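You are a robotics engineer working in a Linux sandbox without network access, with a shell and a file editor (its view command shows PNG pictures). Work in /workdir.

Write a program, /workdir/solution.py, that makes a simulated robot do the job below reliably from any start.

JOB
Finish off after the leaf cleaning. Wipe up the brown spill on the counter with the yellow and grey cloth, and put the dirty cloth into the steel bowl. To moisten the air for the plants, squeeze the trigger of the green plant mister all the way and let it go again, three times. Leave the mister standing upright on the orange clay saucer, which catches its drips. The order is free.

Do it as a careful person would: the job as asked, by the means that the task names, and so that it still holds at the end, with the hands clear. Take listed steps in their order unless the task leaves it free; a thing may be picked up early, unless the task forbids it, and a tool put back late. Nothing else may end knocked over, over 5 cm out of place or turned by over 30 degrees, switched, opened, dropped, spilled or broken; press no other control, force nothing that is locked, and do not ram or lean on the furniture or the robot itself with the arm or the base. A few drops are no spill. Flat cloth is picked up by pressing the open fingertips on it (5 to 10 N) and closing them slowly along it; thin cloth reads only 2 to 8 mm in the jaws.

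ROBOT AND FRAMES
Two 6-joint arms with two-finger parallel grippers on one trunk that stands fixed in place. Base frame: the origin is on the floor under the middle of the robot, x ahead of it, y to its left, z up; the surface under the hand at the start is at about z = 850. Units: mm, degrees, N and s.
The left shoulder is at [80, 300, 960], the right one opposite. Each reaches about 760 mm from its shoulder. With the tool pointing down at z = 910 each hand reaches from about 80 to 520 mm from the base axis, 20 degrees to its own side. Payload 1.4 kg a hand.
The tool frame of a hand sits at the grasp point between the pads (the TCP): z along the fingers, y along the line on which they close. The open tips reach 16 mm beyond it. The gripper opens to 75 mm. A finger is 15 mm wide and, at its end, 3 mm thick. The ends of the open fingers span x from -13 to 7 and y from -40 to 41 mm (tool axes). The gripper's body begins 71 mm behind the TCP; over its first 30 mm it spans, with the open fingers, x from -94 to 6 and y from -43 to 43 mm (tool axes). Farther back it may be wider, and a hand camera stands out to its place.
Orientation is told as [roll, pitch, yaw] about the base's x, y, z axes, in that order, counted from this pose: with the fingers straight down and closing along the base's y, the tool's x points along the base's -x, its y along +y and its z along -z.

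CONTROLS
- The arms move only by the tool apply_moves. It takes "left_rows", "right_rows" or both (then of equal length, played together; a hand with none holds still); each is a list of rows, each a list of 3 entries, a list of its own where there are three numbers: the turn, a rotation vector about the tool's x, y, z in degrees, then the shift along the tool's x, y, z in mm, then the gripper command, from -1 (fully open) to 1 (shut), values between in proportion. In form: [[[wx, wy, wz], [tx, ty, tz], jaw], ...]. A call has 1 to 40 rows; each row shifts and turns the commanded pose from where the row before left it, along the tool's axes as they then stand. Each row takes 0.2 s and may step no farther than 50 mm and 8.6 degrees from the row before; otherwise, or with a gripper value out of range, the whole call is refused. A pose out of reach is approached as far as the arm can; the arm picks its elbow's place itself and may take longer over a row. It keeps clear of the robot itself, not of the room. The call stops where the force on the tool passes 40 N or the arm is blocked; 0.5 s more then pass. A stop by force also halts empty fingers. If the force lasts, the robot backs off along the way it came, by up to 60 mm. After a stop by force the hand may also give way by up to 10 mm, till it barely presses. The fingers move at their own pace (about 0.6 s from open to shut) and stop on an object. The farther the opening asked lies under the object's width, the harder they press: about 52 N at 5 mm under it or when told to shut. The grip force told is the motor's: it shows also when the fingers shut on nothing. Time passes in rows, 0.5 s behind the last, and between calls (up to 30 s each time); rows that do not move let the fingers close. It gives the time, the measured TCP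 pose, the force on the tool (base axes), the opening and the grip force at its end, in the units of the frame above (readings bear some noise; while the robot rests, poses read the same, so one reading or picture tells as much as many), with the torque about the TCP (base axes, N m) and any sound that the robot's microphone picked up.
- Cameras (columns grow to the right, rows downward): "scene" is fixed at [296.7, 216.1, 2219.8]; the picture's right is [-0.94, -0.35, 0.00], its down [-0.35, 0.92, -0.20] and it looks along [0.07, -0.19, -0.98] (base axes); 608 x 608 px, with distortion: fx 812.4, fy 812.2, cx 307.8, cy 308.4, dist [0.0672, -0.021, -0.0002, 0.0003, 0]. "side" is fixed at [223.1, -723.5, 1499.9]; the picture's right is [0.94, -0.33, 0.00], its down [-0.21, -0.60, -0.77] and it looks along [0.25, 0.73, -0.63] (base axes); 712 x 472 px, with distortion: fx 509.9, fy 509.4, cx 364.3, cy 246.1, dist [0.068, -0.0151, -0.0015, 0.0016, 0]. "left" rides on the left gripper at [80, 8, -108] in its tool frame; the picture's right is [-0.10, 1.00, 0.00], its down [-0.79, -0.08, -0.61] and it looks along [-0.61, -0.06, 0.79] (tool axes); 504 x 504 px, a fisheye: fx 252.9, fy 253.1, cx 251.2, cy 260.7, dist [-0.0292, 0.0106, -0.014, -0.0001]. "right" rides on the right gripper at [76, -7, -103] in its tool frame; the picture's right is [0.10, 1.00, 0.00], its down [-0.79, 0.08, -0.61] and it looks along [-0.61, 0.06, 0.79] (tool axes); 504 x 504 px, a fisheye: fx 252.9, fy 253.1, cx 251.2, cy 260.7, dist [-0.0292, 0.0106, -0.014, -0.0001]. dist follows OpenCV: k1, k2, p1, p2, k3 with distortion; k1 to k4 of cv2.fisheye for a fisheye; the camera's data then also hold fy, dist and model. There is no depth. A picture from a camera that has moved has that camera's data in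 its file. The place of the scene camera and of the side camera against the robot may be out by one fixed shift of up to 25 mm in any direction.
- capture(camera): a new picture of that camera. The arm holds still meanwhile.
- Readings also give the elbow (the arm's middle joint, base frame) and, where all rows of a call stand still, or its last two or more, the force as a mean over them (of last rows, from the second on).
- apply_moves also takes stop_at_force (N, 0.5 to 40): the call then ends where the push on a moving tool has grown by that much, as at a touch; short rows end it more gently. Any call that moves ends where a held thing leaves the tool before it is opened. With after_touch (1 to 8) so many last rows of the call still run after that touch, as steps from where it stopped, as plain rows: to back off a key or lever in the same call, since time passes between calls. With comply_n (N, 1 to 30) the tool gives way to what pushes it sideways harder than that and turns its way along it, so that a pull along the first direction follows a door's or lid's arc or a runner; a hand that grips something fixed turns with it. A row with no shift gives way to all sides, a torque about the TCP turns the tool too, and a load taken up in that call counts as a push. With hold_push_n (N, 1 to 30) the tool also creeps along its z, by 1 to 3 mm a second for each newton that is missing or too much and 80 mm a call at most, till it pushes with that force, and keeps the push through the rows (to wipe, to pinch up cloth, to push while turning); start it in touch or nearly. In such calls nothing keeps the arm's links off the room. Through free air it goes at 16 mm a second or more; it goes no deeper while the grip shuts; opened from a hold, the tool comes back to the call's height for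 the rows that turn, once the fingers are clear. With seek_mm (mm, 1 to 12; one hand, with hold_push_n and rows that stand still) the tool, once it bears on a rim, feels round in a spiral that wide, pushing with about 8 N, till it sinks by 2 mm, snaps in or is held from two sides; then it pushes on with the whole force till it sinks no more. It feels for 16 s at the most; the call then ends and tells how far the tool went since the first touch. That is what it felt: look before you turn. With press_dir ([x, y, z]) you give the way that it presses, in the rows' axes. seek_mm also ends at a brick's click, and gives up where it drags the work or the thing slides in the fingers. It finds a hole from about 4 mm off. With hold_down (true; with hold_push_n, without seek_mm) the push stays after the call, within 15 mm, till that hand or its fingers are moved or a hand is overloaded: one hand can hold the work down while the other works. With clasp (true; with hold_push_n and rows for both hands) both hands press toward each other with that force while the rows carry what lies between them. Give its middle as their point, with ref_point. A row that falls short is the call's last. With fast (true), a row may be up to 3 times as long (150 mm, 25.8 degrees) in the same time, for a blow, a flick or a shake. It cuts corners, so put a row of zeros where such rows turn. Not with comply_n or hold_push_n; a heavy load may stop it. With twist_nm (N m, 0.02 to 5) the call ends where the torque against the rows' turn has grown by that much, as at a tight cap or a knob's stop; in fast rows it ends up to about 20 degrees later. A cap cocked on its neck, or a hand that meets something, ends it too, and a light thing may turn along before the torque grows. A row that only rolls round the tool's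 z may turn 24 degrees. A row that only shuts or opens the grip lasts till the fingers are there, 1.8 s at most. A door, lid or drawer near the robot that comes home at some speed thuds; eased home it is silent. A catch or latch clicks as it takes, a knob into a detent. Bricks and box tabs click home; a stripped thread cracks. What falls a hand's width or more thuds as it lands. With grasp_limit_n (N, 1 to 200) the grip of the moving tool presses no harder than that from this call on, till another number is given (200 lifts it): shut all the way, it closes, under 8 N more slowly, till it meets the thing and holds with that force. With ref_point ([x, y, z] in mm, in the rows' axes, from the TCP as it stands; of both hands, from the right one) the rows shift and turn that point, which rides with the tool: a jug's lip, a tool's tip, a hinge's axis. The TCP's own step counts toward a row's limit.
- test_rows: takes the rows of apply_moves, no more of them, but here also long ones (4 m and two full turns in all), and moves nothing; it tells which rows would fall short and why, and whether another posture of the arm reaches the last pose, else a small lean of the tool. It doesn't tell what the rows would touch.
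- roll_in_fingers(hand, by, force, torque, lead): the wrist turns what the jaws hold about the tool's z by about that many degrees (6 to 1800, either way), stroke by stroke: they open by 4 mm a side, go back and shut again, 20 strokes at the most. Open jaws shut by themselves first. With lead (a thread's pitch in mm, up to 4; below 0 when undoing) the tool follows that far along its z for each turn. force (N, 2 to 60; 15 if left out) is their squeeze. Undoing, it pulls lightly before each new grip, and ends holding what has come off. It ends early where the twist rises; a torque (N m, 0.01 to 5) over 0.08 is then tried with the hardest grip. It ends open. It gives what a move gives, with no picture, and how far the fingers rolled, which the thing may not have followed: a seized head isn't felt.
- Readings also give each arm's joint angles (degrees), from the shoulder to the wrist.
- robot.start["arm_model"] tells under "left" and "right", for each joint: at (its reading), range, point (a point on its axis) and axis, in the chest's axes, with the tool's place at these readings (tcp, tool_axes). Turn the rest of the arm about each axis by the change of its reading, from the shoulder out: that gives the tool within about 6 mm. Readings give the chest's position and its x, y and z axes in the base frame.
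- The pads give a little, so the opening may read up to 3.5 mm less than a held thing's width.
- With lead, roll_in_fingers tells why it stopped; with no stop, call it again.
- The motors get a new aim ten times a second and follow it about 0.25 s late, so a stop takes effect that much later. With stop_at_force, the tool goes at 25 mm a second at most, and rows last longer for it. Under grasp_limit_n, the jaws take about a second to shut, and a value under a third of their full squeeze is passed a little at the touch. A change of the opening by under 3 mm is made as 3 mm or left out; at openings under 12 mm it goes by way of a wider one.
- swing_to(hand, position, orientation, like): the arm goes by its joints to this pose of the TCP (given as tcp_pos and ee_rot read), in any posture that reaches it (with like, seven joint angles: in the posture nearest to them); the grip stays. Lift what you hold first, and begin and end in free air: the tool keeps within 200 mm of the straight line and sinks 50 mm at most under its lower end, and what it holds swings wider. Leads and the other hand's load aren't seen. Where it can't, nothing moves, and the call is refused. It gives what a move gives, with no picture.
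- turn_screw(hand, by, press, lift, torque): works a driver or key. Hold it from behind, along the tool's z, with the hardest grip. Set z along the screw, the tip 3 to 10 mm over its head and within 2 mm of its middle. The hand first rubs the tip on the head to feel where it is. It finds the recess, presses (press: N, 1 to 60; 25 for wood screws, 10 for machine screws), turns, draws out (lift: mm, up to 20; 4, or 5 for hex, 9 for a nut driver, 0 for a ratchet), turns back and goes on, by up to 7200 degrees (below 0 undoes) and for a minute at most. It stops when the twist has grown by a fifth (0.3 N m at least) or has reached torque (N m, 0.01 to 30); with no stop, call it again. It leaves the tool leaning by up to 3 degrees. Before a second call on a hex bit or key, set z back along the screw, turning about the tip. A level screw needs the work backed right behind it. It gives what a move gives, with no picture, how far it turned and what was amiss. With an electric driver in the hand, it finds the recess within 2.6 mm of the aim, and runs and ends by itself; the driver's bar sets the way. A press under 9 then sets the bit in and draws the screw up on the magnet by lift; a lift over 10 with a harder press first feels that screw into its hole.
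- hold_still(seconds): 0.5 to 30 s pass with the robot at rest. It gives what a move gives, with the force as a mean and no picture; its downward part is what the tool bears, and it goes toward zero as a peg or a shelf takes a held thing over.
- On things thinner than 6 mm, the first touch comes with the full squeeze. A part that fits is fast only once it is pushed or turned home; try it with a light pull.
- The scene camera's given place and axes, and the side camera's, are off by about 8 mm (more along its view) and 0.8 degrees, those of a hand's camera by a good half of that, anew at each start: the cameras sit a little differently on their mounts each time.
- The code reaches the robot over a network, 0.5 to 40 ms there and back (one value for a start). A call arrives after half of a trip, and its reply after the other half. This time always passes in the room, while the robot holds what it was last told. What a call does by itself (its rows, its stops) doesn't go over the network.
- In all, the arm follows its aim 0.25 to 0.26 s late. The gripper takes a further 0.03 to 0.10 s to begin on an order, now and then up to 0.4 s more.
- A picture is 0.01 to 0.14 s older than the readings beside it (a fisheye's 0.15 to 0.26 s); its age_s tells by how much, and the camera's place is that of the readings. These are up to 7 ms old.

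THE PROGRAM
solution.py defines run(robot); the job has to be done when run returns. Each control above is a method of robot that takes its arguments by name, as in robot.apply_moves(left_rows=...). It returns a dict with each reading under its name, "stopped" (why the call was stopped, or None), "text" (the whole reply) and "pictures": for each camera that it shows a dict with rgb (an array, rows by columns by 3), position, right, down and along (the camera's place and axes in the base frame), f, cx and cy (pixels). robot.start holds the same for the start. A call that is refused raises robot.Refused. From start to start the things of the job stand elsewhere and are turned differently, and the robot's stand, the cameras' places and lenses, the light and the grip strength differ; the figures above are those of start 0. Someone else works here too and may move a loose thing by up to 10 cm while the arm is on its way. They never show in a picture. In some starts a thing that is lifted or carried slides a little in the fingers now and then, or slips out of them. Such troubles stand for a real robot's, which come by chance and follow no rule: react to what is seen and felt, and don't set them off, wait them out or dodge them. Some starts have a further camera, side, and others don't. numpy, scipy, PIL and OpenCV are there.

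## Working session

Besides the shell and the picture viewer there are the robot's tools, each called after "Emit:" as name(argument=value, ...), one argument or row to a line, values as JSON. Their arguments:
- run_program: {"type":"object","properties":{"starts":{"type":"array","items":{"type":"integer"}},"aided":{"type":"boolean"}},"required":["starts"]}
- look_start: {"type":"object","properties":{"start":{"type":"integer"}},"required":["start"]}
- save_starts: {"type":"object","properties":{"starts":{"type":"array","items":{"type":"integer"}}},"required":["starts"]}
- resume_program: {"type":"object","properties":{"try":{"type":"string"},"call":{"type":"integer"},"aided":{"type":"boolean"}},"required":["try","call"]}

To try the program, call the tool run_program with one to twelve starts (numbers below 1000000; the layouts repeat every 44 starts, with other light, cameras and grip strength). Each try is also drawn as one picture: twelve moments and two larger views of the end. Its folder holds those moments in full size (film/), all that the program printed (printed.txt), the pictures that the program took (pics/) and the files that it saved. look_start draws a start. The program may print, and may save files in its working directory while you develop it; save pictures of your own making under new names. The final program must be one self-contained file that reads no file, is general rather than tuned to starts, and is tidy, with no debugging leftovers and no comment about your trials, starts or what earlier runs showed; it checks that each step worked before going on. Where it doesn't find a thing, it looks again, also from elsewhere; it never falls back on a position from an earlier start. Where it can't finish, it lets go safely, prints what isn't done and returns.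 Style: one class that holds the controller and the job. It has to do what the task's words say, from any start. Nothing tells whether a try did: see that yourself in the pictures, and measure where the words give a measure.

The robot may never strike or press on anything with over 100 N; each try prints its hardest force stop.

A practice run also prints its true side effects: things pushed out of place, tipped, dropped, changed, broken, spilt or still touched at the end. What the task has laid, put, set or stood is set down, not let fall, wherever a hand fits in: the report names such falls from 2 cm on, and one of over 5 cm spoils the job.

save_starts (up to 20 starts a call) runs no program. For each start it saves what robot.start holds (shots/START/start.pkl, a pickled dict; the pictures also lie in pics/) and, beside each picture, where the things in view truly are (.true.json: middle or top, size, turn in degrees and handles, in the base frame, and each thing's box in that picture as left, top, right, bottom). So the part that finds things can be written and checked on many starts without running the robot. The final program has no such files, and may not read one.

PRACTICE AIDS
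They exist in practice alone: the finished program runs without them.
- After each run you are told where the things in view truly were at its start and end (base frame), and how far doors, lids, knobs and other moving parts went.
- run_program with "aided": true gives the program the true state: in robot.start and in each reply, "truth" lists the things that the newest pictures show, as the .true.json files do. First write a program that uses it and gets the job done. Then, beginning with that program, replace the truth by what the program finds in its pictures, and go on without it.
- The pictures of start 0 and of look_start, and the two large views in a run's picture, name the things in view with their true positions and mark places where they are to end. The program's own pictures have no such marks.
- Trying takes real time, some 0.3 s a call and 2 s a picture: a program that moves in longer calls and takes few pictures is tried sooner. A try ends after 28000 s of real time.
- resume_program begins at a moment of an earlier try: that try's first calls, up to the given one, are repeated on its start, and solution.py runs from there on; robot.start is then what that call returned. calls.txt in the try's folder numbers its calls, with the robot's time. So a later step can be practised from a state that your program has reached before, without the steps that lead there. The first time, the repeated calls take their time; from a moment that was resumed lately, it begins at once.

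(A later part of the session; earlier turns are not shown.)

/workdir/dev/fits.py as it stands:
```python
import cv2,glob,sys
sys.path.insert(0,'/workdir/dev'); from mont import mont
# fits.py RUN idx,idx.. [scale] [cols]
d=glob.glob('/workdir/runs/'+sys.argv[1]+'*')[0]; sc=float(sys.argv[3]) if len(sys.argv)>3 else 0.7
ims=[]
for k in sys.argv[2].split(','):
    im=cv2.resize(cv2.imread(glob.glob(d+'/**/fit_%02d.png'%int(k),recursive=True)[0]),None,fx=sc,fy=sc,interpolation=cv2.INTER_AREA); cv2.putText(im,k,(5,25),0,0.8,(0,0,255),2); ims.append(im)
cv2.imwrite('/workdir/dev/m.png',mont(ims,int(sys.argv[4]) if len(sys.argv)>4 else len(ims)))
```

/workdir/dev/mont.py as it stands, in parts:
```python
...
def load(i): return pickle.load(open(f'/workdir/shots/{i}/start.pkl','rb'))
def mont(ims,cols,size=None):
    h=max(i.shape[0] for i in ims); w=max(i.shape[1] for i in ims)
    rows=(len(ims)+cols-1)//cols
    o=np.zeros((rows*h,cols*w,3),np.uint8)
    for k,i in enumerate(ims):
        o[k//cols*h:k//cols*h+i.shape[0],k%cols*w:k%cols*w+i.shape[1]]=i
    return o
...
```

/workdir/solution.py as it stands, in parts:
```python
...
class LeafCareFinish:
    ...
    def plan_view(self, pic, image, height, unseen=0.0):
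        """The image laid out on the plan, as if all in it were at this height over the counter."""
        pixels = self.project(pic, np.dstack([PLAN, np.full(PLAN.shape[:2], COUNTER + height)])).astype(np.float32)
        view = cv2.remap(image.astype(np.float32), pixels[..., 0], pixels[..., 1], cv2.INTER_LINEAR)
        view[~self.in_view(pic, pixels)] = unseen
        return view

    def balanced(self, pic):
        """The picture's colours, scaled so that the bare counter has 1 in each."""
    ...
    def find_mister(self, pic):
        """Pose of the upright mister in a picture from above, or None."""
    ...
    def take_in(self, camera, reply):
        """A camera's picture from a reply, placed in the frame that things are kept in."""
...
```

View /workdir/runs/022_start52/film.png

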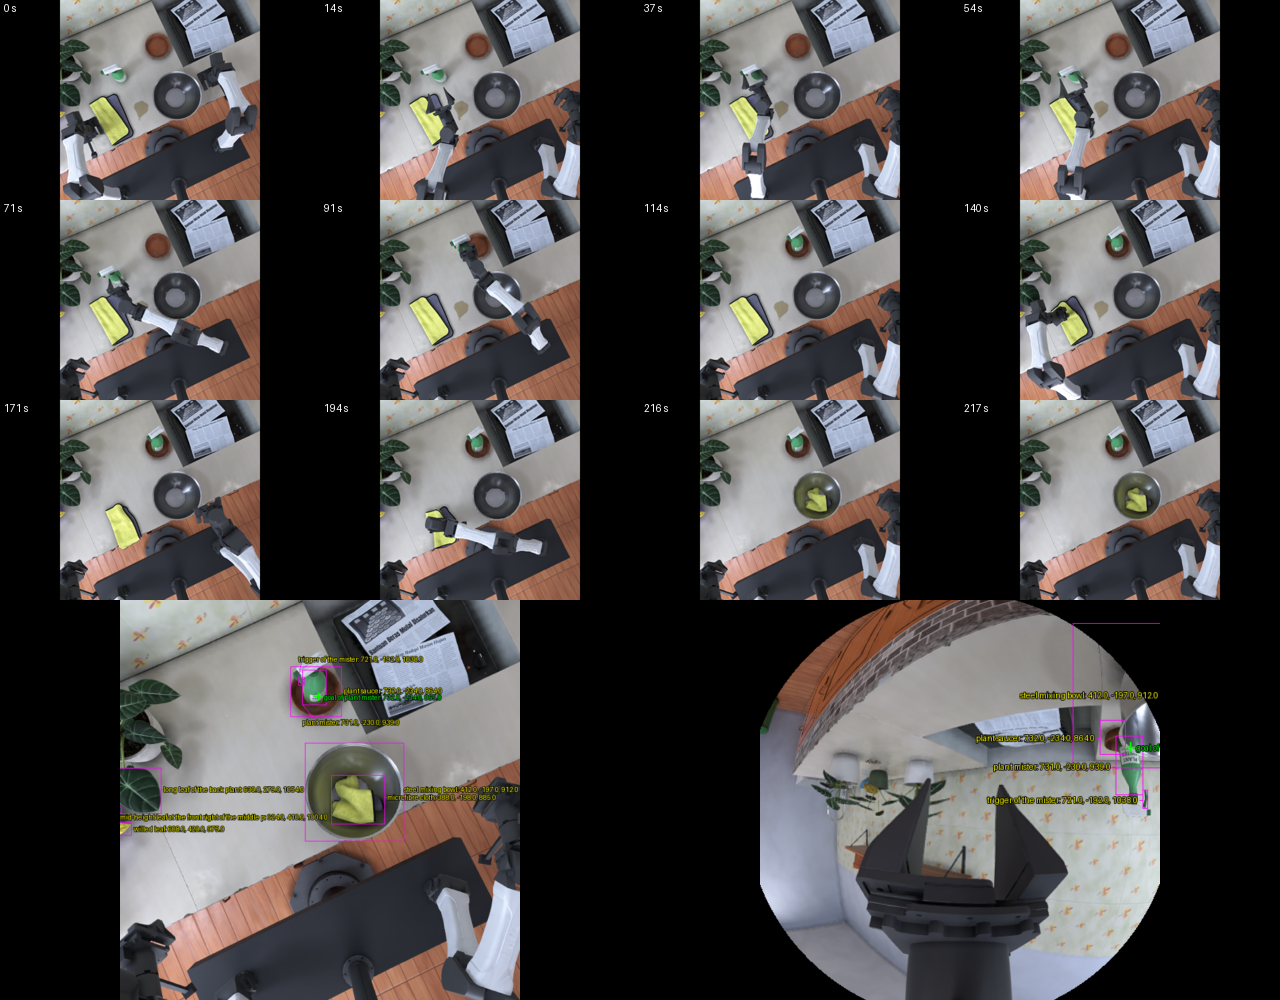

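```bash
cd /workdir && cat dev/lg.py; python - <<'E'
import pickle,numpy as np
np.set_printoptions(precision=1,suppress=True,linewidth=200)
L=pickle.load(open('runs/022_start52/log.pkl','rb'))
last=None
for i,(k,kw,r) in enumerate(L,1):
    for t in r.get('truth',[]):
        if t['name'].startswith('long leaf'):
            v=(t.get('now'),t['centre'])
            if v!=last: print(i,k,v,r.get('left_tcp_pos'),r.get('left_ee_rot'),r.get('left_elbow'))
            last=v
E
grep -v -E "shifts \[[0-9. ]*\]$" runs/022_start52/notes.txt | cut -c1-220 | head -60; grep -E "shifts" runs/022_start52/notes.txt
```

```text
import pickle,sys,glob,numpy as np
np.set_printoptions(precision=1,suppress=True,linewidth=200)
# lg.py RUN first last : calls with pose ; lg.py RUN thing : when the thing moved
L=pickle.load(open(glob.glob('/workdir/runs/'+sys.argv[1]+'*/log.pkl')[0],'rb'))
if sys.argv[2].isdigit():
    for i in range(int(sys.argv[2]),int(sys.argv[3])+1):
        k,kw,r=L[i-1]
        h=[x for x in ('left','right') if x+'_rows' in kw]
        if not h:
            T={t['name']:t for t in r.get('truth',[])}; m=T.get('plant mister')
            print(i,k,kw,(m['centre'],m['tilt']) if m else ''); continue
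        h=h[0]; rows=kw[h+'_rows']
        print(i,h[0],len(rows),'sum',np.sum([x[1] for x in rows],0),'pos',r[h+'_tcp_pos'],r[h+'_ee_rot'],'F',r[h+'_wrist_force'],'op',r[h+'_opening'],'elb',r[h+'_elbow'])
        for l in r['text'].split('\n'):
            if 'out of reach' in l or 'stopped' in l: print('    ',l[:420])
else:
    last=None
    for i,(k,kw,r) in enumerate(L):
        for t in r.get('truth',[]):
            if sys.argv[2] in t['name'] and 'trigger' not in t['name'] and 'head' not in t['name']:
                c=np.array(t['centre'])
                if last is None or np.linalg.norm(c-last)>(float(sys.argv[3]) if len(sys.argv)>3 else 2.5): print(i+1,r.get('time_s'),c,t.get('tilt')); last=c
1 capture (0.4, [630.0, 280.0, 1054.0]) None None None
126 apply_moves (1.4, [629.0, 280.0, 1052.0]) [482.6, 215.2, 885.7] [-1.6, -34.4, -90.6] [240.1, 288.9, 1169.1]
127 apply_moves (2.9, [629.0, 281.0, 1050.0]) [481.3, 215.3, 878.7] [-2.0, -34.2, -90.5] [242.0, 287.8, 1168.0]
128 apply_moves (3.9, [629.0, 282.0, 1049.0]) [481.8, 215.3, 876.1] [-2.1, -34.2, -90.4] [243.0, 288.1, 1167.0]
129 apply_moves (4.1, [630.0, 282.0, 1052.0]) [484.1, 215.6, 879.8] [-1.6, -34.3, -90.5] [242.2, 288.9, 1167.9]
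131 apply_moves (0.3, [630.0, 279.0, 1054.0]) [412.5, 144.5, 880.5] [-2.0, -34.5, -88.7] [178.1, 267.9, 1202.9]
#10 fit 1 l 0.95 foot [657.1  44.8 874.7] rot [ 2.  -4.5 -1.6] edge [ 25.4  76.8 155.9] op 75.1 true [660.0, 40.0, 931.0] yaw -90.0 tilt 0 trig -0.0
#10 approach_mister left -> False
#19 fit 2 l 0.95 foot [701.7  50.9 853.2] rot [ 1.7 -4.6 -0.7] edge [ 21.3 121.  177.5] op 75.1 true [660.0, 40.0, 931.0] yaw -90.0 tilt 0 trig -0.0
#22 fit 3 l 0.95 foot [698.5  56.2 847.8] rot [ 2.  -4.2 -0. ] edge [ 11.7  62.5 171.9] op 75.1 true [660.0, 40.0, 931.0] yaw -90.0 tilt 0 trig -0.0
#25 fit 4 l 1.00 foot [700.3  51.3 849.7] rot [ 2.  -4.7  0. ] edge [ 16.4  32.8 172.2] op 75.1 true [660.0, 40.0, 931.0] yaw -90.0 tilt 0 trig -0.0
#26 approach_mister left -> True
#31 fit 5 l 0.97 foot [699.9  51.5 848.8] rot [ 1.9 -4.4 -0.2] edge [ 15.2   0.1 172.1] op 75.1 true [660.0, 40.0, 931.0] yaw -89.0 tilt 0 trig -0.0
#31 enclose_mister left -> True
   #32 None ['heard: click']
   squeezed 50.8 59.8
#33 squeeze left -> True
#35 fit 6 l 0.98 foot [700.6  53.9 851. ] rot [ 2.  -4.8  0.3] edge [ 11.8  -2.7 169.8] op 75.1 true [661.0, 43.0, 931.0] yaw -89.0 tilt 0 trig -0.0
#39 fit 7 l 0.96 foot [699.9  52.4 852. ] rot [ 2.  -4.7  0.4] edge [ 17.   -0.2 166. ] op 75.1 true [661.0, 43.0, 931.0] yaw -89.0 tilt 0 trig -0.0
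#43 fit 8 l 1.00 foot [701.1  54.2 851. ] rot [ 2.  -4.8  0.4] edge [ 16.4  -0.3 169.6] op 75.1 true [661.0, 43.0, 931.0] yaw -89.0 tilt 0 trig -0.0
#43 enclose_mister left -> True
   #44 None ['heard: click']
   squeezed 50.5 59.6
#45 squeeze left -> True
#47 fit 9 l 0.96 foot [699.6  63.4 851.5] rot [ 2.7 -4.7  1.4] edge [  9.1  -1.5 170.6] op 74.8 true [660.0, 50.0, 931.0] yaw -87.0 tilt 1 trig -0.0
#50 fit 10 l 0.96 foot [700.3  64.1 851.1] rot [ 2.  -4.9  1.4] edge [ 12.9  -0.5 170.4] op 74.8 true [660.0, 51.0, 931.0] yaw -87.0 tilt 0 trig -0.0
#50 enclose_mister left -> True
   #51 None ['heard: click']
   squeezed 50.8 59.5
#52 squeeze left -> True
#54 fit 11 l 0.98 foot [699.4  68.1 851.5] rot [ 2.2 -5.   1.4] edge [  9.3  -1.7 170.8] op 74.8 true [659.0, 58.0, 931.0] yaw -87.0 tilt 0 trig -0.0
#55 attempt -> None
#56 on_saucer -> False
   plan left [  30.   30. -164.]
   plan left [  30.   30. -181.]
   plan right [30. 30. 28.]
   plan right [30. 30. 28.]
#66 fit 12 r 0.98 foot [702.   54.8 830.3] rot [ 0.8 -0.8  1.3] edge [  9.7 133.5 187.7] op 75.1 true [659.0, 58.0, 931.0] yaw -87.0 tilt 0 trig -0.0
#70 fit 13 r 0.99 foot [687.   72.  851.8] rot [ 0.9 -0.6  0.4] edge [ -6.9  60.6 165.7] op 46.1 true [659.0, 58.0, 931.0] yaw -87.0 tilt 0 trig -0.0
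#74 fit 14 r 1.00 foot [689.   64.6 851.1] rot [ 0.8 -0.4 -0.4] edge [  2.2  32.8 165.8] op 46.1 true [659.0, 58.0, 931.0] yaw -87.0 tilt 0 trig -0.0
#75 approach_mister right -> True
#79 fit 15 r 0.95 foot [690.1  67.5 849.8] rot [ 0.9 -1.6 -0.7] edge [ -1.8  -1.1 168.4] op 46.1 true [659.0, 58.0, 931.0] yaw -87.0 tilt 0 trig -0.0
#79 enclose_mister right -> True
#82 fit 16 r 0.98 foot [690.8  65.9 850.4] rot [ 1.2 -1.3 -0.2] edge [ -0.   -1.  169.1] op 28.4 true [659.0, 57.0, 931.0] yaw -87.0 tilt 0 trig -0.0
#84 lift_mister right -> True
#86 fit 17 r 0.98 foot [691.9  66.7 896.4] rot [ 1.4 -1.5 -0.4] edge [  0.   -1.2 169.2] op 28.4 true [660.0, 58.0, 974.0] yaw -87.0 tilt 0 trig -0.0
   head 0.83 [-0.8  2.3  0. ]
   stances [(28, array([ 5., -3.,  0.])), (28, array([-15.,  -3.,   0.])), (27, array([25., -3.,  0.])), (27, array([55., -3.,  0.])), (26, array([-45.,  -3.,   0.]))]
#87 carry_way right -> (57.8 (5.0 -3 0) ([ 697.    35.3 1045.6]/[ 1.4 89.6 -0.1] [ 730.2  -81.8 1045.6]/[ 1.6 89.6 -0.3] [ 758.5 -203.4 1045.6]/[ 1.7 89.6 -0.4] [ 763.9 -233.2 1045.6]/[-3.4 89.5  4.5]))
#95 fit 18 r 0.98 foot [ 764.8 -232.1  892.4] rot [ 1.  -1.3  4.4] edge [ -0.   -1.5 169.1] op 28.4 true [731.0, -244.0, 972.0] yaw -82.0 tilt 1 trig -0.0
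   head 0.57 [ -2.9 -14.    0. ]
   stances [(28, array([-4., -3.,  0.])), (28, array([-14.,  -3.,   0.])), (27, array([26., -3.,  0.])), (25, array([56.,  2.,  0.])), (24, array([-44.,   2.,   0.]))]
#101 fit 19 r 0.98 foot [ 765.  -230.1  895.5] rot [ 1.1 -1.3  4.8] edge [ -0.   -1.3 169.1] op 28.4 true [734.0, -229.0, 976.0] yaw -82.0 tilt 1 trig -0.0
   head 0.57 [0.8 1.6 0. ]
   stances [(28, array([ 6., -3.,  0.])), (28, array([-14.,  -3.,   0.])), (27, array([26., -3.,  0.])), (25, array([-44.,   2.,   0.])), (25, array([56.,  2.,  0.]))]
   too high by [-1.   0.3 -0.8]
#109 fit 20 r 0.97 foot [ 763.8 -230.7  857. ] rot [ 0.4 -2.6  6.9] edge [ -0.3  -4.6 169.4] op 45.5 true [731.0, -230.0, 939.0] yaw -76.0 tilt 0 trig -0.0
#110 let_go_mister right -> None
#112 on_saucer -> True
#112 attempt -> None
#113 plan_wipe left -> (20.0 35 -90 [461.2 143.8 870. ])
   cloth by hand [42.3 -7.3  0. ] 4445 25.516286757694104 35 -92.30764515856174
   cloth by hand [3.3 5.4 0. ] 3931 26.380895877694233 35 -91.52770624928851
   pressed [-6.1  2.4 -7. ] [528.9 212.5 863.8] -7.0 13.604275946944599
   pinched 7.2 [-5.6  2.4 -9.6]
#128 pinch_cloth left -> [528.9 212.5 863.8]/[108.9 106.  -34.3]
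   shifts [0. 0. 0.]
   shifts [0. 0. 0.]
   shifts [0. 0. 0.]
   shifts [0. 0. 0.]
   shifts [0. 1. 1.]
   shifts [1. 0. 2.]
   shifts [1. 0. 2.]
   shifts [0. 0. 2.]
   shifts [0. 1. 2.]
   shifts [2. 1. 0.]
   shifts [2. 1. 0.]
   shifts [2. 1. 0.]
   shifts [1. 0. 0.]
   shifts [0. 0. 0.]
   shifts [0. 0. 0.]
   shifts [1. 0. 0.]
   shifts [1. 0. 0.]
   shifts [0. 0. 2.]
```

```bash
cd /workdir && cut -c1-220 runs/022_start48/notes.txt | head -50
```

```text
   shifts [1. 0. 0.]
   shifts [0. 0. 0.]
#10 fit 1 l 0.97 foot [653.   29.  879.4] rot [-3.5 -4.7 -1. ] edge [ 38.5  97.8 158. ] op 75.0 true [660.0, 40.0, 931.0] yaw -90.0 tilt 0 trig -0.0
#10 approach_mister left -> False
   shifts [1. 0. 0.]
   shifts [1. 0. 0.]
#18 fit 2 l 0.96 foot [675.3  42.1 850.9] rot [-3.8 -4.5  0.3] edge [ 22.9 121.2 181.5] op 75.0 true [660.0, 40.0, 931.0] yaw -90.0 tilt 0 trig -0.0
#21 fit 3 l 0.96 foot [671.5  50.  847.3] rot [-3.3 -4.2 -0.6] edge [  9.8  62.3 175.3] op 75.0 true [660.0, 40.0, 931.0] yaw -90.0 tilt 0 trig -0.0
#24 fit 4 l 0.99 foot [672.1  45.8 849.8] rot [-3.3 -4.8 -1.4] edge [ 15.5  30.5 174.4] op 75.0 true [660.0, 40.0, 931.0] yaw -90.0 tilt 0 trig -0.0
   shifts [0. 0. 1.]
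#25 approach_mister left -> True
#30 fit 5 l 1.00 foot [672.6  46.1 849.4] rot [-3.2 -4.7 -2.2] edge [ 15.6   0.6 172.4] op 75.0 true [660.0, 40.0, 931.0] yaw -90.0 tilt 0 trig -0.0
#30 enclose_mister left -> True
   #31 None ['heard: click']
   squeezed 51.2 54.8
#32 squeeze left -> True
#34 fit 6 l 0.98 foot [673.   45.7 850.8] rot [-3.3 -4.6 -2.2] edge [ 13.8  -0.8 171.7] op 75.0 true [661.0, 40.0, 931.0] yaw -90.0 tilt 0 trig -0.0
#34 enclose_mister left -> True
   #35 None ['heard: click']
   squeezed 51.0 55.1
#36 squeeze left -> True
#38 fit 7 l 1.00 foot [674.2  48.8 850.7] rot [-3.3 -5.2 -0.5] edge [ 10.9  -2.3 169.8] op 75.0 true [661.0, 43.0, 931.0] yaw -88.0 tilt 0 trig -0.0
#41 fit 8 l 1.00 foot [673.1  49.  850.9] rot [-3.3 -4.8  0. ] edge [ 16.    0.6 169. ] op 75.0 true [661.0, 43.0, 931.0] yaw -88.0 tilt 0 trig -0.0
#41 enclose_mister left -> True
   #42 None ['heard: click']
   squeezed 46.8 54.5
#43 squeeze left -> True
#45 fit 9 l 0.98 foot [670.5  79.6 852.3] rot [ 3.5 -4.   1.8] edge [  7.5  -0.6 163.5] op 75.0 true [660.0, 65.0, 934.0] yaw -87.0 tilt 7 trig -0.0
#46 attempt -> None
#47 on_saucer -> False
   plan left [30. 29. 12.]
   plan left [30. 29. 11.]
   plan right [29. 30. 28.]
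   plan right [30. 30. 28.]
   shifts [ 1.  0. 17.]
#51 approach_mister right -> False
#52 on_saucer -> False
   plan left [26. 26. 12.]
   plan left [26. 26. 11.]
   plan right [26. 26. 28.]
   plan right [26. 26. 28.]
   shifts [0. 0. 0.]
   shifts [1. 0. 0.]
   shifts [1. 0. 0.]
#61 fit 10 r 0.96 foot [660.3  93.7 828. ] rot [ 0.5 -1.4 27.8] edge [ 24.8 132.6 193.9] op 75.0 true [639.0, 81.0, 931.0] yaw -61.0 tilt 0 trig -0.0
#64 fit 11 r 0.99 foot [642.8  98.7 851.5] rot [ 0.7 -1.1 26.2] edge [  5.   62.3 165.7] op 45.9 true [639.0, 81.0, 931.0] yaw -61.0 tilt 0 trig -0.0
#67 fit 12 r 1.00 foot [640.4  98.4 850.6] rot [ 0.6 -0.8 26. ] edge [  3.7  31.5 167.6] op 45.9 true [639.0, 81.0, 931.0] yaw -61.0 tilt 0 trig -0.0
   shifts [1. 0. 2.]
#68 approach_mister right -> True
#73 fit 13 r 0.97 foot [639.   99.6 850.6] rot [ 0.6 -0.8 25.4] edge [ -1.7  -0.6 169.1] op 45.9 true [639.0, 81.0, 931.0] yaw -61.0 tilt 0 trig -0.0
```

```bash
cd /workdir && python dev/lg.py 022_start48 26 52; python dev/fits.py 022_start48 5,6,7,8,9 0.6; grep -h "squeezed" runs/0{19,22}*/notes.txt | awk '{printf "%s/%s ", $2,$3} NR%3==0{print ""}'
```

```text
26 l 2 sum [ 6.   0.7 18.4] pos [636.6, 57.6, 1028.0] [-170.4, -69.8, 169.4] F [-6.8, 2.7, 2.1] op 75.0 elb [238.8, 193.8, 1144.9]
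27 l 1 sum [ 1.   0.3 -1.8] pos [636.7, 57.2, 1025.1] [-170.9, -70.0, 170.0] F [-5.7, 3.7, 3.4] op 75.0 elb [240.1, 194.0, 1143.9]
28 l 2 sum [ 3.8 -0.  13.1] pos [648.3, 57.6, 1027.2] [-170.5, -69.9, 169.2] F [-4.4, 1.3, 0.1] op 75.0 elb [245.0, 194.1, 1140.1]
29 hold_still {'seconds': 0.5} ([660.0, 40.0, 931.0], 0)
30 capture {'camera': 'left'} ([660.0, 40.0, 931.0], 0)
31 l 8 sum [-0.  -7.  -0.1] pos [648.8, 52.7, 1026.9] [-169.7, -69.9, 168.4] F [-5.0, 4.0, 1.5] op 51.2 elb [245.9, 192.0, 1138.1]
32 l 7 sum [0.  7.  0.1] pos [650.2, 56.1, 1026.5] [-170.2, -70.1, 169.2] F [-1.4, -0.6, 0.9] op 75.0 elb [245.9, 192.9, 1137.9]
33 hold_still {'seconds': 0.5} ([661.0, 40.0, 931.0], 0)
34 capture {'camera': 'left'} ([661.0, 40.0, 931.0], 0)
35 l 8 sum [-0.1 -7.  -0.1] pos [649.4, 52.0, 1026.5] [-169.6, -70.2, 168.3] F [-3.4, 2.1, 1.4] op 51.0 elb [245.9, 191.9, 1138.1]
36 l 7 sum [0.1 7.  0.1] pos [650.7, 55.9, 1024.7] [-169.9, -70.3, 168.9] F [0.8, -0.9, 0.8] op 75.0 elb [246.9, 193.1, 1138.2]
37 hold_still {'seconds': 0.5} ([661.0, 43.0, 931.0], 0)
38 capture {'camera': 'left'} ([661.0, 43.0, 931.0], 0)
39 l 1 sum [ 1.3  6.6 -3.2] pos [647.8, 60.9, 1024.2] [-170.7, -69.7, 170.6] F [2.8, -1.8, -0.4] op 75.0 elb [246.9, 193.1, 1138.2]
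40 hold_still {'seconds': 0.5} ([661.0, 43.0, 931.0], 0)
41 capture {'camera': 'left'} ([661.0, 43.0, 931.0], 0)
42 l 8 sum [-0. -7.  0.] pos [646.5, 55.9, 1023.2] [-170.0, -69.8, 169.9] F [-3.9, 2.2, 1.2] op 46.8 elb [246.1, 191.0, 1137.0]
43 l 7 sum [ 0.  7. -0.] pos [649.1, 64.0, 1021.7] [-170.1, -69.9, 170.7] F [1.1, -1.2, -0.1] op 75.0 elb [248.0, 193.0, 1137.0]
44 hold_still {'seconds': 0.5} ([660.0, 65.0, 934.0], 7)
45 capture {'camera': 'left'} ([660.0, 65.0, 934.0], 7)
46 l 10 sum [-104.8   -7.   -17.8] pos [600.8, 60.3, 1073.7] [-176.4, -74.6, 176.7] F [-0.2, -0.8, -5.9] op 75.0 elb [192.2, 214.1, 1184.9]
47 capture {'camera': 'scene'} ([649.0, 72.0, 934.0], 6)
48 capture {'camera': 'scene'} ([649.0, 72.0, 934.0], 6)
49 l 18 sum [  12.6  338.5 -250.5] pos [312.6, 366.3, 1101.8] [0.2, -49.5, 14.8] F [-2.1, -0.7, -5.8] op 75.0 elb [-57.3, 270.1, 1182.8]
50 r 6 sum [ -1.8 188.2 -12.8] pos [348.7, -301.7, 1118.5] [3.5, -55.7, -22.7] F [-2.0, -2.1, -2.4] op 75.0 elb [-44.0, -319.0, 1192.0]
51 capture {'camera': 'scene'} ([639.0, 81.0, 931.0], 0)
52 capture {'camera': 'scene'} ([639.0, 81.0, 931.0], 0)
50.8/51.5 50.7/51.9 50.5/51.7 
49.7/54.9 50.8/56.6 50.8/57.0 
51.1/58.2 46.8/58.9 50.7/59.0 
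50.6/59.7 50.6/60.0 51.1/59.6 
50.2/51.7 51.0/51.8 50.2/51.9 
50.7/53.7 50.4/53.6 50.7/53.8 
50.6/53.0 50.9/53.5 51.2/52.8 
50.6/52.8 50.6/53.0 51.2/52.4 
47.3/53.8 51.1/53.3 50.4/54.1 
49.9/53.3 50.6/53.7 50.9/53.8 
51.2/54.8 51.0/55.1 46.8/54.5 
50.0/56.8 50.4/56.8 50.8/56.9 
50.8/56.4 51.1/57.4 50.8/57.0 
50.9/58.9 50.5/58.5 50.5/59.3 
50.8/59.8 50.5/59.6 50.8/59.5 
50.8/50.4 50.5/50.1 51.0/50.0 
```

View /workdir/dev/m.png

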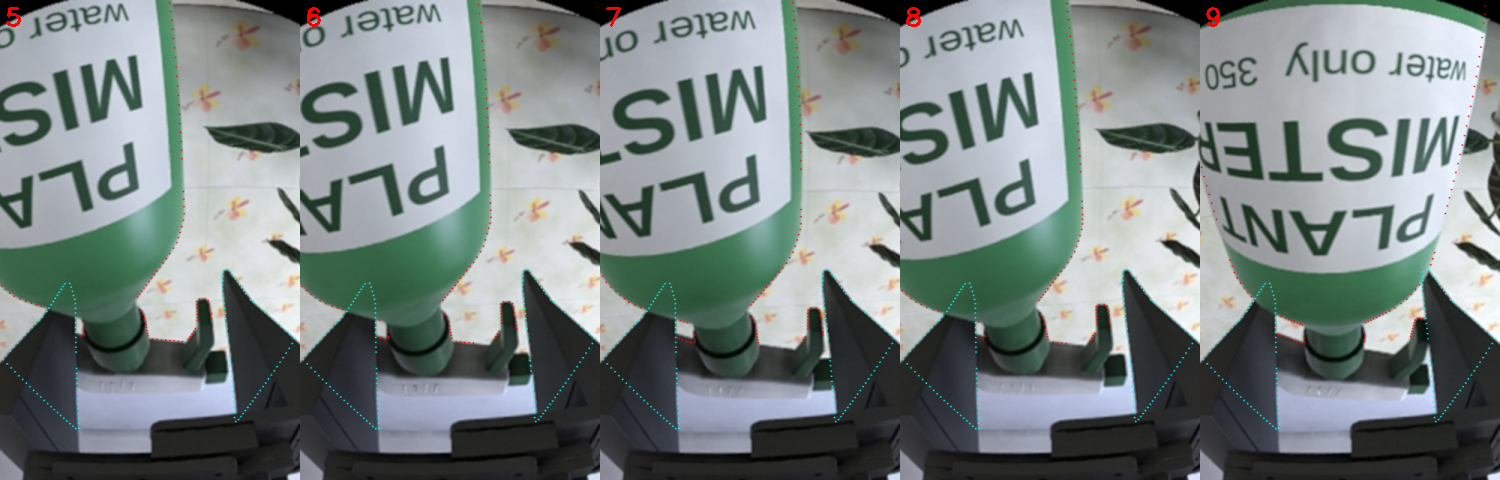

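```bash
cd /workdir && cat > dev/sq.py <<'E'
import glob,re,sys,numpy as np
rows=[]
for f in sorted(glob.glob('/workdir/runs/0*/notes.txt')):
    if int(f.split('/')[3][:3])<int(sys.argv[1]): continue
    N=open(f).read().split('\n'); fits=[]; 
    def parse(l):
        m=re.search(r'edge \[([^\]]*)\].*true \[([^\]]*)\] yaw (\S+) tilt (\S+)',l)
        if not m: return None
        return np.r_[[float(x) for x in m[1].split()],[float(x) for x in m[2].split(',')],float(m[3]),float(m[4])]
    for i,l in enumerate(N):
        if 'squeezed' in l:
            a=next(parse(x) for x in N[i::-1] if ' fit ' in x); b=next(parse(x) for x in N[i:] if ' fit ' in x)
            if a is None or b is None: continue
            rows.append((a[2]+0.83*0*a[1],f.split('/')[3],a[:3],float(l.split()[1]),b[3:5]-a[3:5],b[6]-a[6],b[7],b[2]-a[2]))
np.set_printoptions(precision=1,suppress=True)
for r in sorted(rows,key=lambda r:r[2][2]-0.83*r[2][1]): print('%.1f'%(r[2][2]-0.83*r[2][1]),r[1],r[2],r[3],r[4],r[5],r[6],'%.1f'%r[7])
E
python dev/sq.py 16
```

```text
Traceback (most recent call last):
  File "/workdir/dev/sq.py", line 14, in <module>
    rows.append((a[2]+0.83*0*a[1],f.split('/')[3],a[:3],float(l.split()[1]),b[3:5]-a[3:5],b[6]-a[6],b[7],b[2]-a[2]))
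                                                        ~~~~~^^^^^^^^^^^^^^
ValueError: could not convert string to float: 'attempt'
```

```bash
cd /workdir && sed -i "s/if 'squeezed' in l:/if l.startswith('   squeezed'):/" dev/sq.py && python dev/sq.py 16
```

```text
168.5 022_start48 [ 16.    0.6 169. ] 46.8 [-1. 22.] 1.0 7.0 -5.5
168.5 019_start37 [ 17.8  -0.4 168.2] 50.4 [-1.  6.] 0.0 0.0 1.4
168.5 022_start49 [ 14.6   0.2 168.7] 50.0 [1. 6.] 0.0 0.0 -2.9
168.6 017_start41 [ 16.2   1.2 169.6] 50.9 [0. 3.] 1.0 0.0 2.7
168.7 019_start23 [ 17.6  -0.8 168. ] 46.8 [-1. 16.] 0.0 7.0 -2.3
168.8 022_start49 [ 16.3   0.2 169. ] 50.8 [0. 4.] 1.0 0.0 2.8
168.9 022_start47 [ 14.7  -0.7 168.3] 50.6 [0. 1.] 0.0 0.0 3.9
168.9 022_start46 [ 15.4   1.1 169.8] 47.3 [ 1. 17.] 1.0 4.0 -7.6
168.9 016_start35 [ 15.3   0.2 169.1] 50.8 [0. 2.] 0.0 0.0 2.9
169.0 017_start35 [ 15.5   0.5 169.4] 50.2 [0. 6.] 1.0 0.0 -0.7
169.1 018_start42 [ 15.3   1.  169.9] 50.2 [-1.  6.] 0.0 0.0 -0.5
169.3 022_start51 [ 16.   -0.  169.3] 50.5 [-1.  4.] 0.0 0.0 1.7
169.5 022_start49 [ 16.1   0.4 169.8] 50.4 [-1.  6.] 1.0 0.0 0.2
169.5 018_start42 [ 16.3  -0.1 169.4] 50.5 [-1.  6.] 2.0 0.0 0.9
169.5 019_start41 [ 14.9   1.3 170.6] 51.2 [0. 1.] 1.0 0.0 2.6
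169.5 022_start46 [ 14.6   0.2 169.7] 50.4 [0. 6.] 1.0 0.0 1.7
169.6 017_start33 [ 15.1   0.  169.6] 49.9 [0. 7.] 1.0 0.0 -1.4
169.7 017_start41 [ 16.   -0.6 169.2] 50.9 [0. 2.] 1.0 0.0 1.2
169.7 018_start41 [ 15.1   0.  169.7] 47.7 [ 0. 16.] 0.0 2.0 -7.8
169.7 022_start50 [ 16.9   0.7 170.3] 50.8 [1. 5.] 0.0 0.0 -4.4
169.7 019_start41 [ 16.9  -0.4 169.4] 50.6 [1. 0.] 1.0 0.0 -3.6
169.8 022_start51 [ 16.5  -0.6 169.3] 50.9 [2. 3.] 1.0 0.0 0.8
169.8 022_start52 [ 16.4  -0.3 169.6] 50.5 [-1.  7.] 2.0 1.0 1.0
169.9 022_start54 [ 16.6   0.3 170.1] 50.5 [0. 5.] 0.0 0.0 -1.6
169.9 019_start36 [ 14.8   0.  169.9] 51.0 [1. 6.] -1.0 0.0 2.8
169.9 016_start31 [ 18.2  -0.5 169.5] 51.4 [-2. -2.] 7.0 0.0 3.1
170.0 017_start34 [ 15.9   0.6 170.5] 51.1 [0. 0.] 0.0 0.0 1.6
170.0 017_start20 [ 14.9   0.2 170.2] 50.7 [1. 2.] 0.0 0.0 2.0
170.1 019_start0 [ 18.5  -0.1 170. ] 50.7 [-1.  9.] 1.0 0.0 -1.9
170.1 019_start0 [ 15.   -0.  170.1] 50.5 [-1.  7.] 0.0 0.0 0.4
170.1 022_start47 [ 15.2   0.6 170.6] 49.9 [0. 9.] 0.0 0.0 -4.3
170.1 019_start27 [ 14.1  -0.5 169.7] 50.6 [1. 0.] 0.0 0.0 0.4
170.2 017_start34 [ 15.6   1.  171. ] 51.1 [1. 2.] 0.0 0.0 -0.4
170.2 022_start54 [ 16.7   0.6 170.7] 50.8 [2. 4.] 0.0 0.0 -3.0
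170.3 017_start20 [ 15.1   0.3 170.5] 49.9 [0. 6.] 0.0 0.0 -2.6
170.3 016_start31 [ 15.8  -1.1 169.4] 50.8 [3. 2.] 0.0 0.0 -6.9
170.3 019_start36 [ 16.7  -0.4 170. ] 50.2 [-1.  9.] 0.0 0.0 -0.4
170.5 018_start33 [ 17.2  -0.1 170.4] 50.7 [0. 3.] 2.0 0.0 1.4
170.7 019_start23 [ 14.1   0.3 170.9] 50.7 [0. 6.] 1.0 0.0 -1.5
170.7 019_start37 [ 15.2  -0.2 170.5] 50.7 [1. 4.] 1.0 0.0 -7.9
170.7 019_start0 [ 16.   -0.4 170.4] 50.8 [0. 2.] 3.0 0.0 0.3
170.8 017_start35 [ 15.7  -0.8 170.1] 50.6 [-1.  8.] 1.0 0.0 0.2
170.8 019_start37 [ 15.2   0.  170.8] 50.7 [0. 3.] 1.0 0.0 1.0
170.8 022_start52 [ 12.9  -0.5 170.4] 50.8 [-1.  7.] 0.0 0.0 0.4
170.8 019_start9 [ 15.9  -0.4 170.5] 50.6 [1. 2.] 0.0 0.0 0.3
170.9 022_start51 [ 14.7  -0.1 170.8] 50.5 [0. 6.] 1.0 0.0 0.2
170.9 019_start18 [ 15.    0.6 171.4] 49.7 [0. 7.] 0.0 0.0 -9.5
170.9 018_start33 [ 15.7  -0.9 170.2] 50.3 [0. 3.] 0.0 0.0 -0.4
171.0 017_start33 [ 15.8  -0.5 170.6] 49.9 [0. 6.] 0.0 0.0 -1.6
171.0 017_start34 [ 12.9  -0.5 170.6] 50.7 [0. 2.] 1.0 0.0 0.1
171.1 019_start36 [ 16.6  -1.6 169.8] 50.2 [0. 9.] 0.0 1.0 0.9
171.2 022_start54 [ 16.6   0.3 171.4] 51.0 [-1.  0.] 7.0 0.0 2.7
171.2 017_start38 [ 16.9   0.5 171.6] 50.5 [0. 6.] 0.0 0.0 -1.6
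171.2 017_start41 [ 13.9  -1.  170.4] 50.9 [0. 2.] 0.0 0.0 -1.3
171.3 019_start18 [ 16.6  -0.  171.3] 50.8 [ 0. -3.] 6.0 0.0 2.9
171.3 022_start50 [ 15.7  -1.1 170.4] 51.1 [-1.  2.] 6.0 0.0 1.3
171.3 018_start33 [ 19.1  -1.  170.5] 51.1 [0. 2.] 2.0 0.0 0.4
171.5 017_start38 [ 17.7  -0.7 170.9] 50.5 [1. 5.] 1.0 0.0 -8.0
171.5 019_start27 [ 13.4  -1.7 170.1] 50.6 [0. 5.] 1.0 0.0 -4.9
171.6 022_start47 [ 15.1   0.4 171.9] 50.9 [0. 5.] 0.0 0.0 0.3
171.6 019_start41 [ 16.   -0.4 171.3] 50.9 [0. 6.] 0.0 0.0 -1.5
171.6 022_start50 [ 15.2   0.2 171.8] 50.8 [0. 3.] 1.0 0.0 -3.1
171.7 018_start42 [ 16.7  -0.5 171.3] 51.0 [0. 5.] 0.0 0.0 -1.4
171.8 017_start20 [ 14.5   0.5 172.2] 51.1 [0. 1.] 0.0 0.0 0.5
171.9 022_start48 [ 15.6   0.6 172.4] 51.2 [1. 0.] 0.0 0.0 -0.7
172.0 016_start41 [ 17.9   0.6 172.5] 51.5 [-1.  3.] 1.0 0.0 0.3
172.0 022_start52 [ 15.2   0.1 172.1] 50.8 [1. 3.] 0.0 0.0 -2.3
172.1 019_start9 [ 12.8  -1.6 170.8] 50.6 [0. 5.] 1.0 0.0 0.3
172.2 016_start35 [ 15.6  -2.2 170.4] 50.8 [1. 1.] 0.0 0.0 -0.9
172.3 017_start38 [ 17.9  -1.1 171.4] 50.5 [3. 6.] 0.0 0.0 -8.6
172.3 019_start27 [ 15.2  -1.  171.5] 51.1 [0. 3.] 0.0 0.0 -0.5
172.3 016_start35 [ 13.6  -0.4 172. ] 50.9 [-2.  2.] 5.0 0.0 0.4
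172.4 022_start48 [ 13.8  -0.8 171.7] 51.0 [0. 3.] 2.0 0.0 -1.9
172.5 017_start35 [ 16.1  -0.2 172.3] 50.9 [1. 3.] 0.0 0.0 -4.4
172.5 019_start23 [ 15.    0.1 172.6] 51.1 [0. 0.] 1.0 0.0 -5.2
172.5 016_start41 [ 16.3  -1.6 171.2] 51.2 [-1. -3.] 1.0 0.0 0.7
172.5 016_start31 [ 16.    0.2 172.7] 51.1 [1. 1.] 2.0 0.0 -14.1
172.6 017_start33 [ 17.4  -0.3 172.4] 51.1 [-1.  5.] 0.0 0.0 0.1
172.8 019_start9 [ 16.3   0.2 173. ] 51.2 [1. 2.] 0.0 0.0 -0.3
172.9 018_start41 [ 17.    0.  172.9] 51.5 [2. 0.] 0.0 0.0 -4.0
173.0 019_start18 [ 16.9  -0.7 172.4] 50.8 [-1.  7.] 0.0 0.0 -13.6
173.0 018_start41 [ 16.7  -0.3 172.8] 51.2 [-1.  4.] 4.0 0.0 -1.0
173.1 016_start41 [ 17.6  -1.4 171.9] 51.5 [ 0. -2.] 0.0 0.0 0.6
173.3 022_start46 [ 16.5  -0.8 172.6] 51.1 [-1.  7.] 0.0 0.0 -3.3
```

```bash
cd /workdir && cat > dev/leaf.py <<'E'
import pickle,glob,sys,numpy as np
for f in sorted(glob.glob('/workdir/runs/0*/log.pkl')):
    if int(f.split('/')[3][:3])<int(sys.argv[1]): continue
    L=pickle.load(open(f,'rb')); first={}; worst={}; P=None
    for i,(k,kw,r) in enumerate(L,1):
        if 'left_tcp_pos' in r: P=(r['left_tcp_pos'],r['left_ee_rot'])
        for t in r.get('truth',[]):
            if 'leaf' in t['name'] and 'now' in t:
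                d=abs(t['now']-first.setdefault(t['name'],t['now']))
                if d>0.6 and d>worst.get(t['name'],(0,))[0]: worst[t['name']]=(round(d,1),i,P)
    if worst: print(f.split('/')[3],worst)
E
python dev/leaf.py 16; python - <<'E'
import json,glob
for i in (8,):
    T=json.load(open(glob.glob('/workdir/shots/%d/pics/*scene*.true.json'%i)[0]))
    T=T if isinstance(T,list) else T.get('things',T)
    for t in T: print({k:v for k,v in t.items() if k in('name','centre','size','yaw','top')})
E
cat dev/mont.py dev/tab.py
```

```text
022_start52 {'long leaf of the back plant': (3.7, 129, ([484.1, 215.6, 879.8], [-1.6, -34.3, -90.5])), 'stalk of the long leaf of the back plant': (1.2, 128, ([481.8, 215.3, 876.1], [-2.1, -34.2, -90.4]))}
{'name': 'microfibre cloth', 'centre': [457.0, 190.0, 856.0]}
{'name': 'steel mixing bowl', 'centre': [412.0, -197.0, 912.0], 'size': [260.0, 256.0, 125.0], 'yaw': 179.0}
{'name': 'trigger of the mister', 'centre': [660.0, 79.0, 1030.0]}
{'name': 'plant mister', 'centre': [660.0, 40.0, 931.0], 'size': [66.0, 66.0, 162.0], 'yaw': -90.0}
{'name': 'plant saucer', 'centre': [732.0, -234.0, 864.0], 'size': [150.0, 150.0, 28.0], 'yaw': 68.0}
{'name': 'mid-height leaf at the front of the middle plant', 'centre': [543.0, 451.0, 1011.0]}
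{'name': 'wilted leaf', 'centre': [608.0, 420.0, 975.0], 'size': [108.0, 76.0, 25.0], 'yaw': -90.0}
{'name': 'largest low leaf at the front of the middle plant', 'centre': [560.0, 486.0, 988.0]}
{'name': 'mid-height leaf at the front right of the middle p', 'centre': [624.0, 410.0, 1004.0]}
{'name': 'long leaf of the back plant', 'centre': [630.0, 280.0, 1054.0]}
{'name': 'stalk of the mid-height leaf at the front of the m', 'centre': [595.0, 479.0, 1003.0]}
{'name': 'stalk of the largest low leaf at the front of the ', 'centre': [602.0, 488.0, 979.0]}
{'name': 'second largest low leaf at the front of the middle', 'centre': [578.0, 513.0, 982.0]}
{'name': 'smallest low leaf at the front of the middle plant', 'centre': [621.0, 470.0, 984.0]}
{'name': 'stalk of the mid-height leaf at the front right of', 'centre': [635.0, 451.0, 989.0]}
{'name': 'stalk of the smallest low leaf at the front of the', 'centre': [631.0, 478.0, 973.0]}
import pickle,sys,numpy as np,cv2
def load(i): return pickle.load(open(f'/workdir/shots/{i}/start.pkl','rb'))
def mont(ims,cols,size=None):
    h=max(i.shape[0] for i in ims); w=max(i.shape[1] for i in ims)
    rows=(len(ims)+cols-1)//cols
    o=np.zeros((rows*h,cols*w,3),np.uint8)
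    for k,i in enumerate(ims):
        o[k//cols*h:k//cols*h+i.shape[0],k%cols*w:k%cols*w+i.shape[1]]=i
    return o
if __name__=='__main__':
    cam=sys.argv[1]; a,b=int(sys.argv[2]),int(sys.argv[3])
    ims=[]
    for i in range(a,b):
        s=load(i)
        if cam in s['pictures']:
            im=s['pictures'][cam]['rgb'][:,:,::-1].copy()
            cv2.putText(im,str(i),(5,25),0,0.9,(0,0,255),2)
            ims.append(im)
    cv2.imwrite('/workdir/dev/m.png',mont(ims,int(sys.argv[4]) if len(sys.argv)>4 else 3))
import json,glob,pickle,numpy as np
def truth(i):
    T={}
    for f in sorted(glob.glob(f'/workdir/shots/{i}/pics/*.true.json')):
        for t in json.load(open(f))['things']: T.setdefault(t['name'],t)
    return T
if __name__=='__main__':
  for i in range(44):
    try: s=pickle.load(open(f'/workdir/shots/{i}/start.pkl','rb'))
    except: continue
    T=truth(i)
    f=lambda v:' '.join('%4d'%x for x in v)
    m=T['plant mister']
    print('%2d'%i,'cl',f(T['microfibre cloth']['centre'][:2]),'bowl',f(T['steel mixing bowl']['centre'][:2]),'mis',f(m['centre']),m['yaw'],'sau',f(T['plant saucer']['centre'][:2]),'L',f(s['left_tcp_pos']),'R',f(s['right_tcp_pos']),'side' in s['pictures'], f(s['pictures']['scene']['position']),int(s['pictures']['scene']['f']),s['pictures']['left']['rgb'].shape[0],int(s['pictures']['left']['f']))
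```

```bash
cd /workdir && cat > dev/lf.py <<'E'
import sys; sys.path[:0]=['/workdir','/workdir/dev']
import numpy as np,cv2,types
from mont import load,mont
from scipy import ndimage
import solution as S
ims=[]
for i in [int(x) for x in sys.argv[1].split(',')]:
    s=load(i); J=S.LeafCareFinish(types.SimpleNamespace(start=s)); pic=J.take_in('scene',s)
    m=J.find_mister(pic)
    b=J.balanced(pic); r,g,bl=np.moveaxis(cv2.GaussianBlur(b,(0,0),1.5),-1,0)
    leafy=(g>1.12*r+0.01)&(g>1.03*bl)
    M=J.plan_view(pic,leafy,190)>0.5
    M&=np.linalg.norm(S.PLAN-m[0][:2],axis=-1)>110
    M=ndimage.binary_opening(ndimage.binary_closing(M,iterations=2),iterations=3)
    v=np.clip(J.plan_view(pic,b,190)*200,0,255).astype(np.uint8)[:,:,::-1].copy()
    v[M&~ndimage.binary_erosion(M)]=(0,0,255)
    v=v[::-1,::-1].copy(); cv2.putText(v,str(i),(5,25),0,0.8,(255,0,0),2); ims.append(v)
cv2.imwrite('/workdir/dev/m.png',mont(ims,4))
E
python dev/lf.py 0,2,5,8,11,14,17,20,23,26,29,33,36,39,41,43
```

```text
(no output)
```

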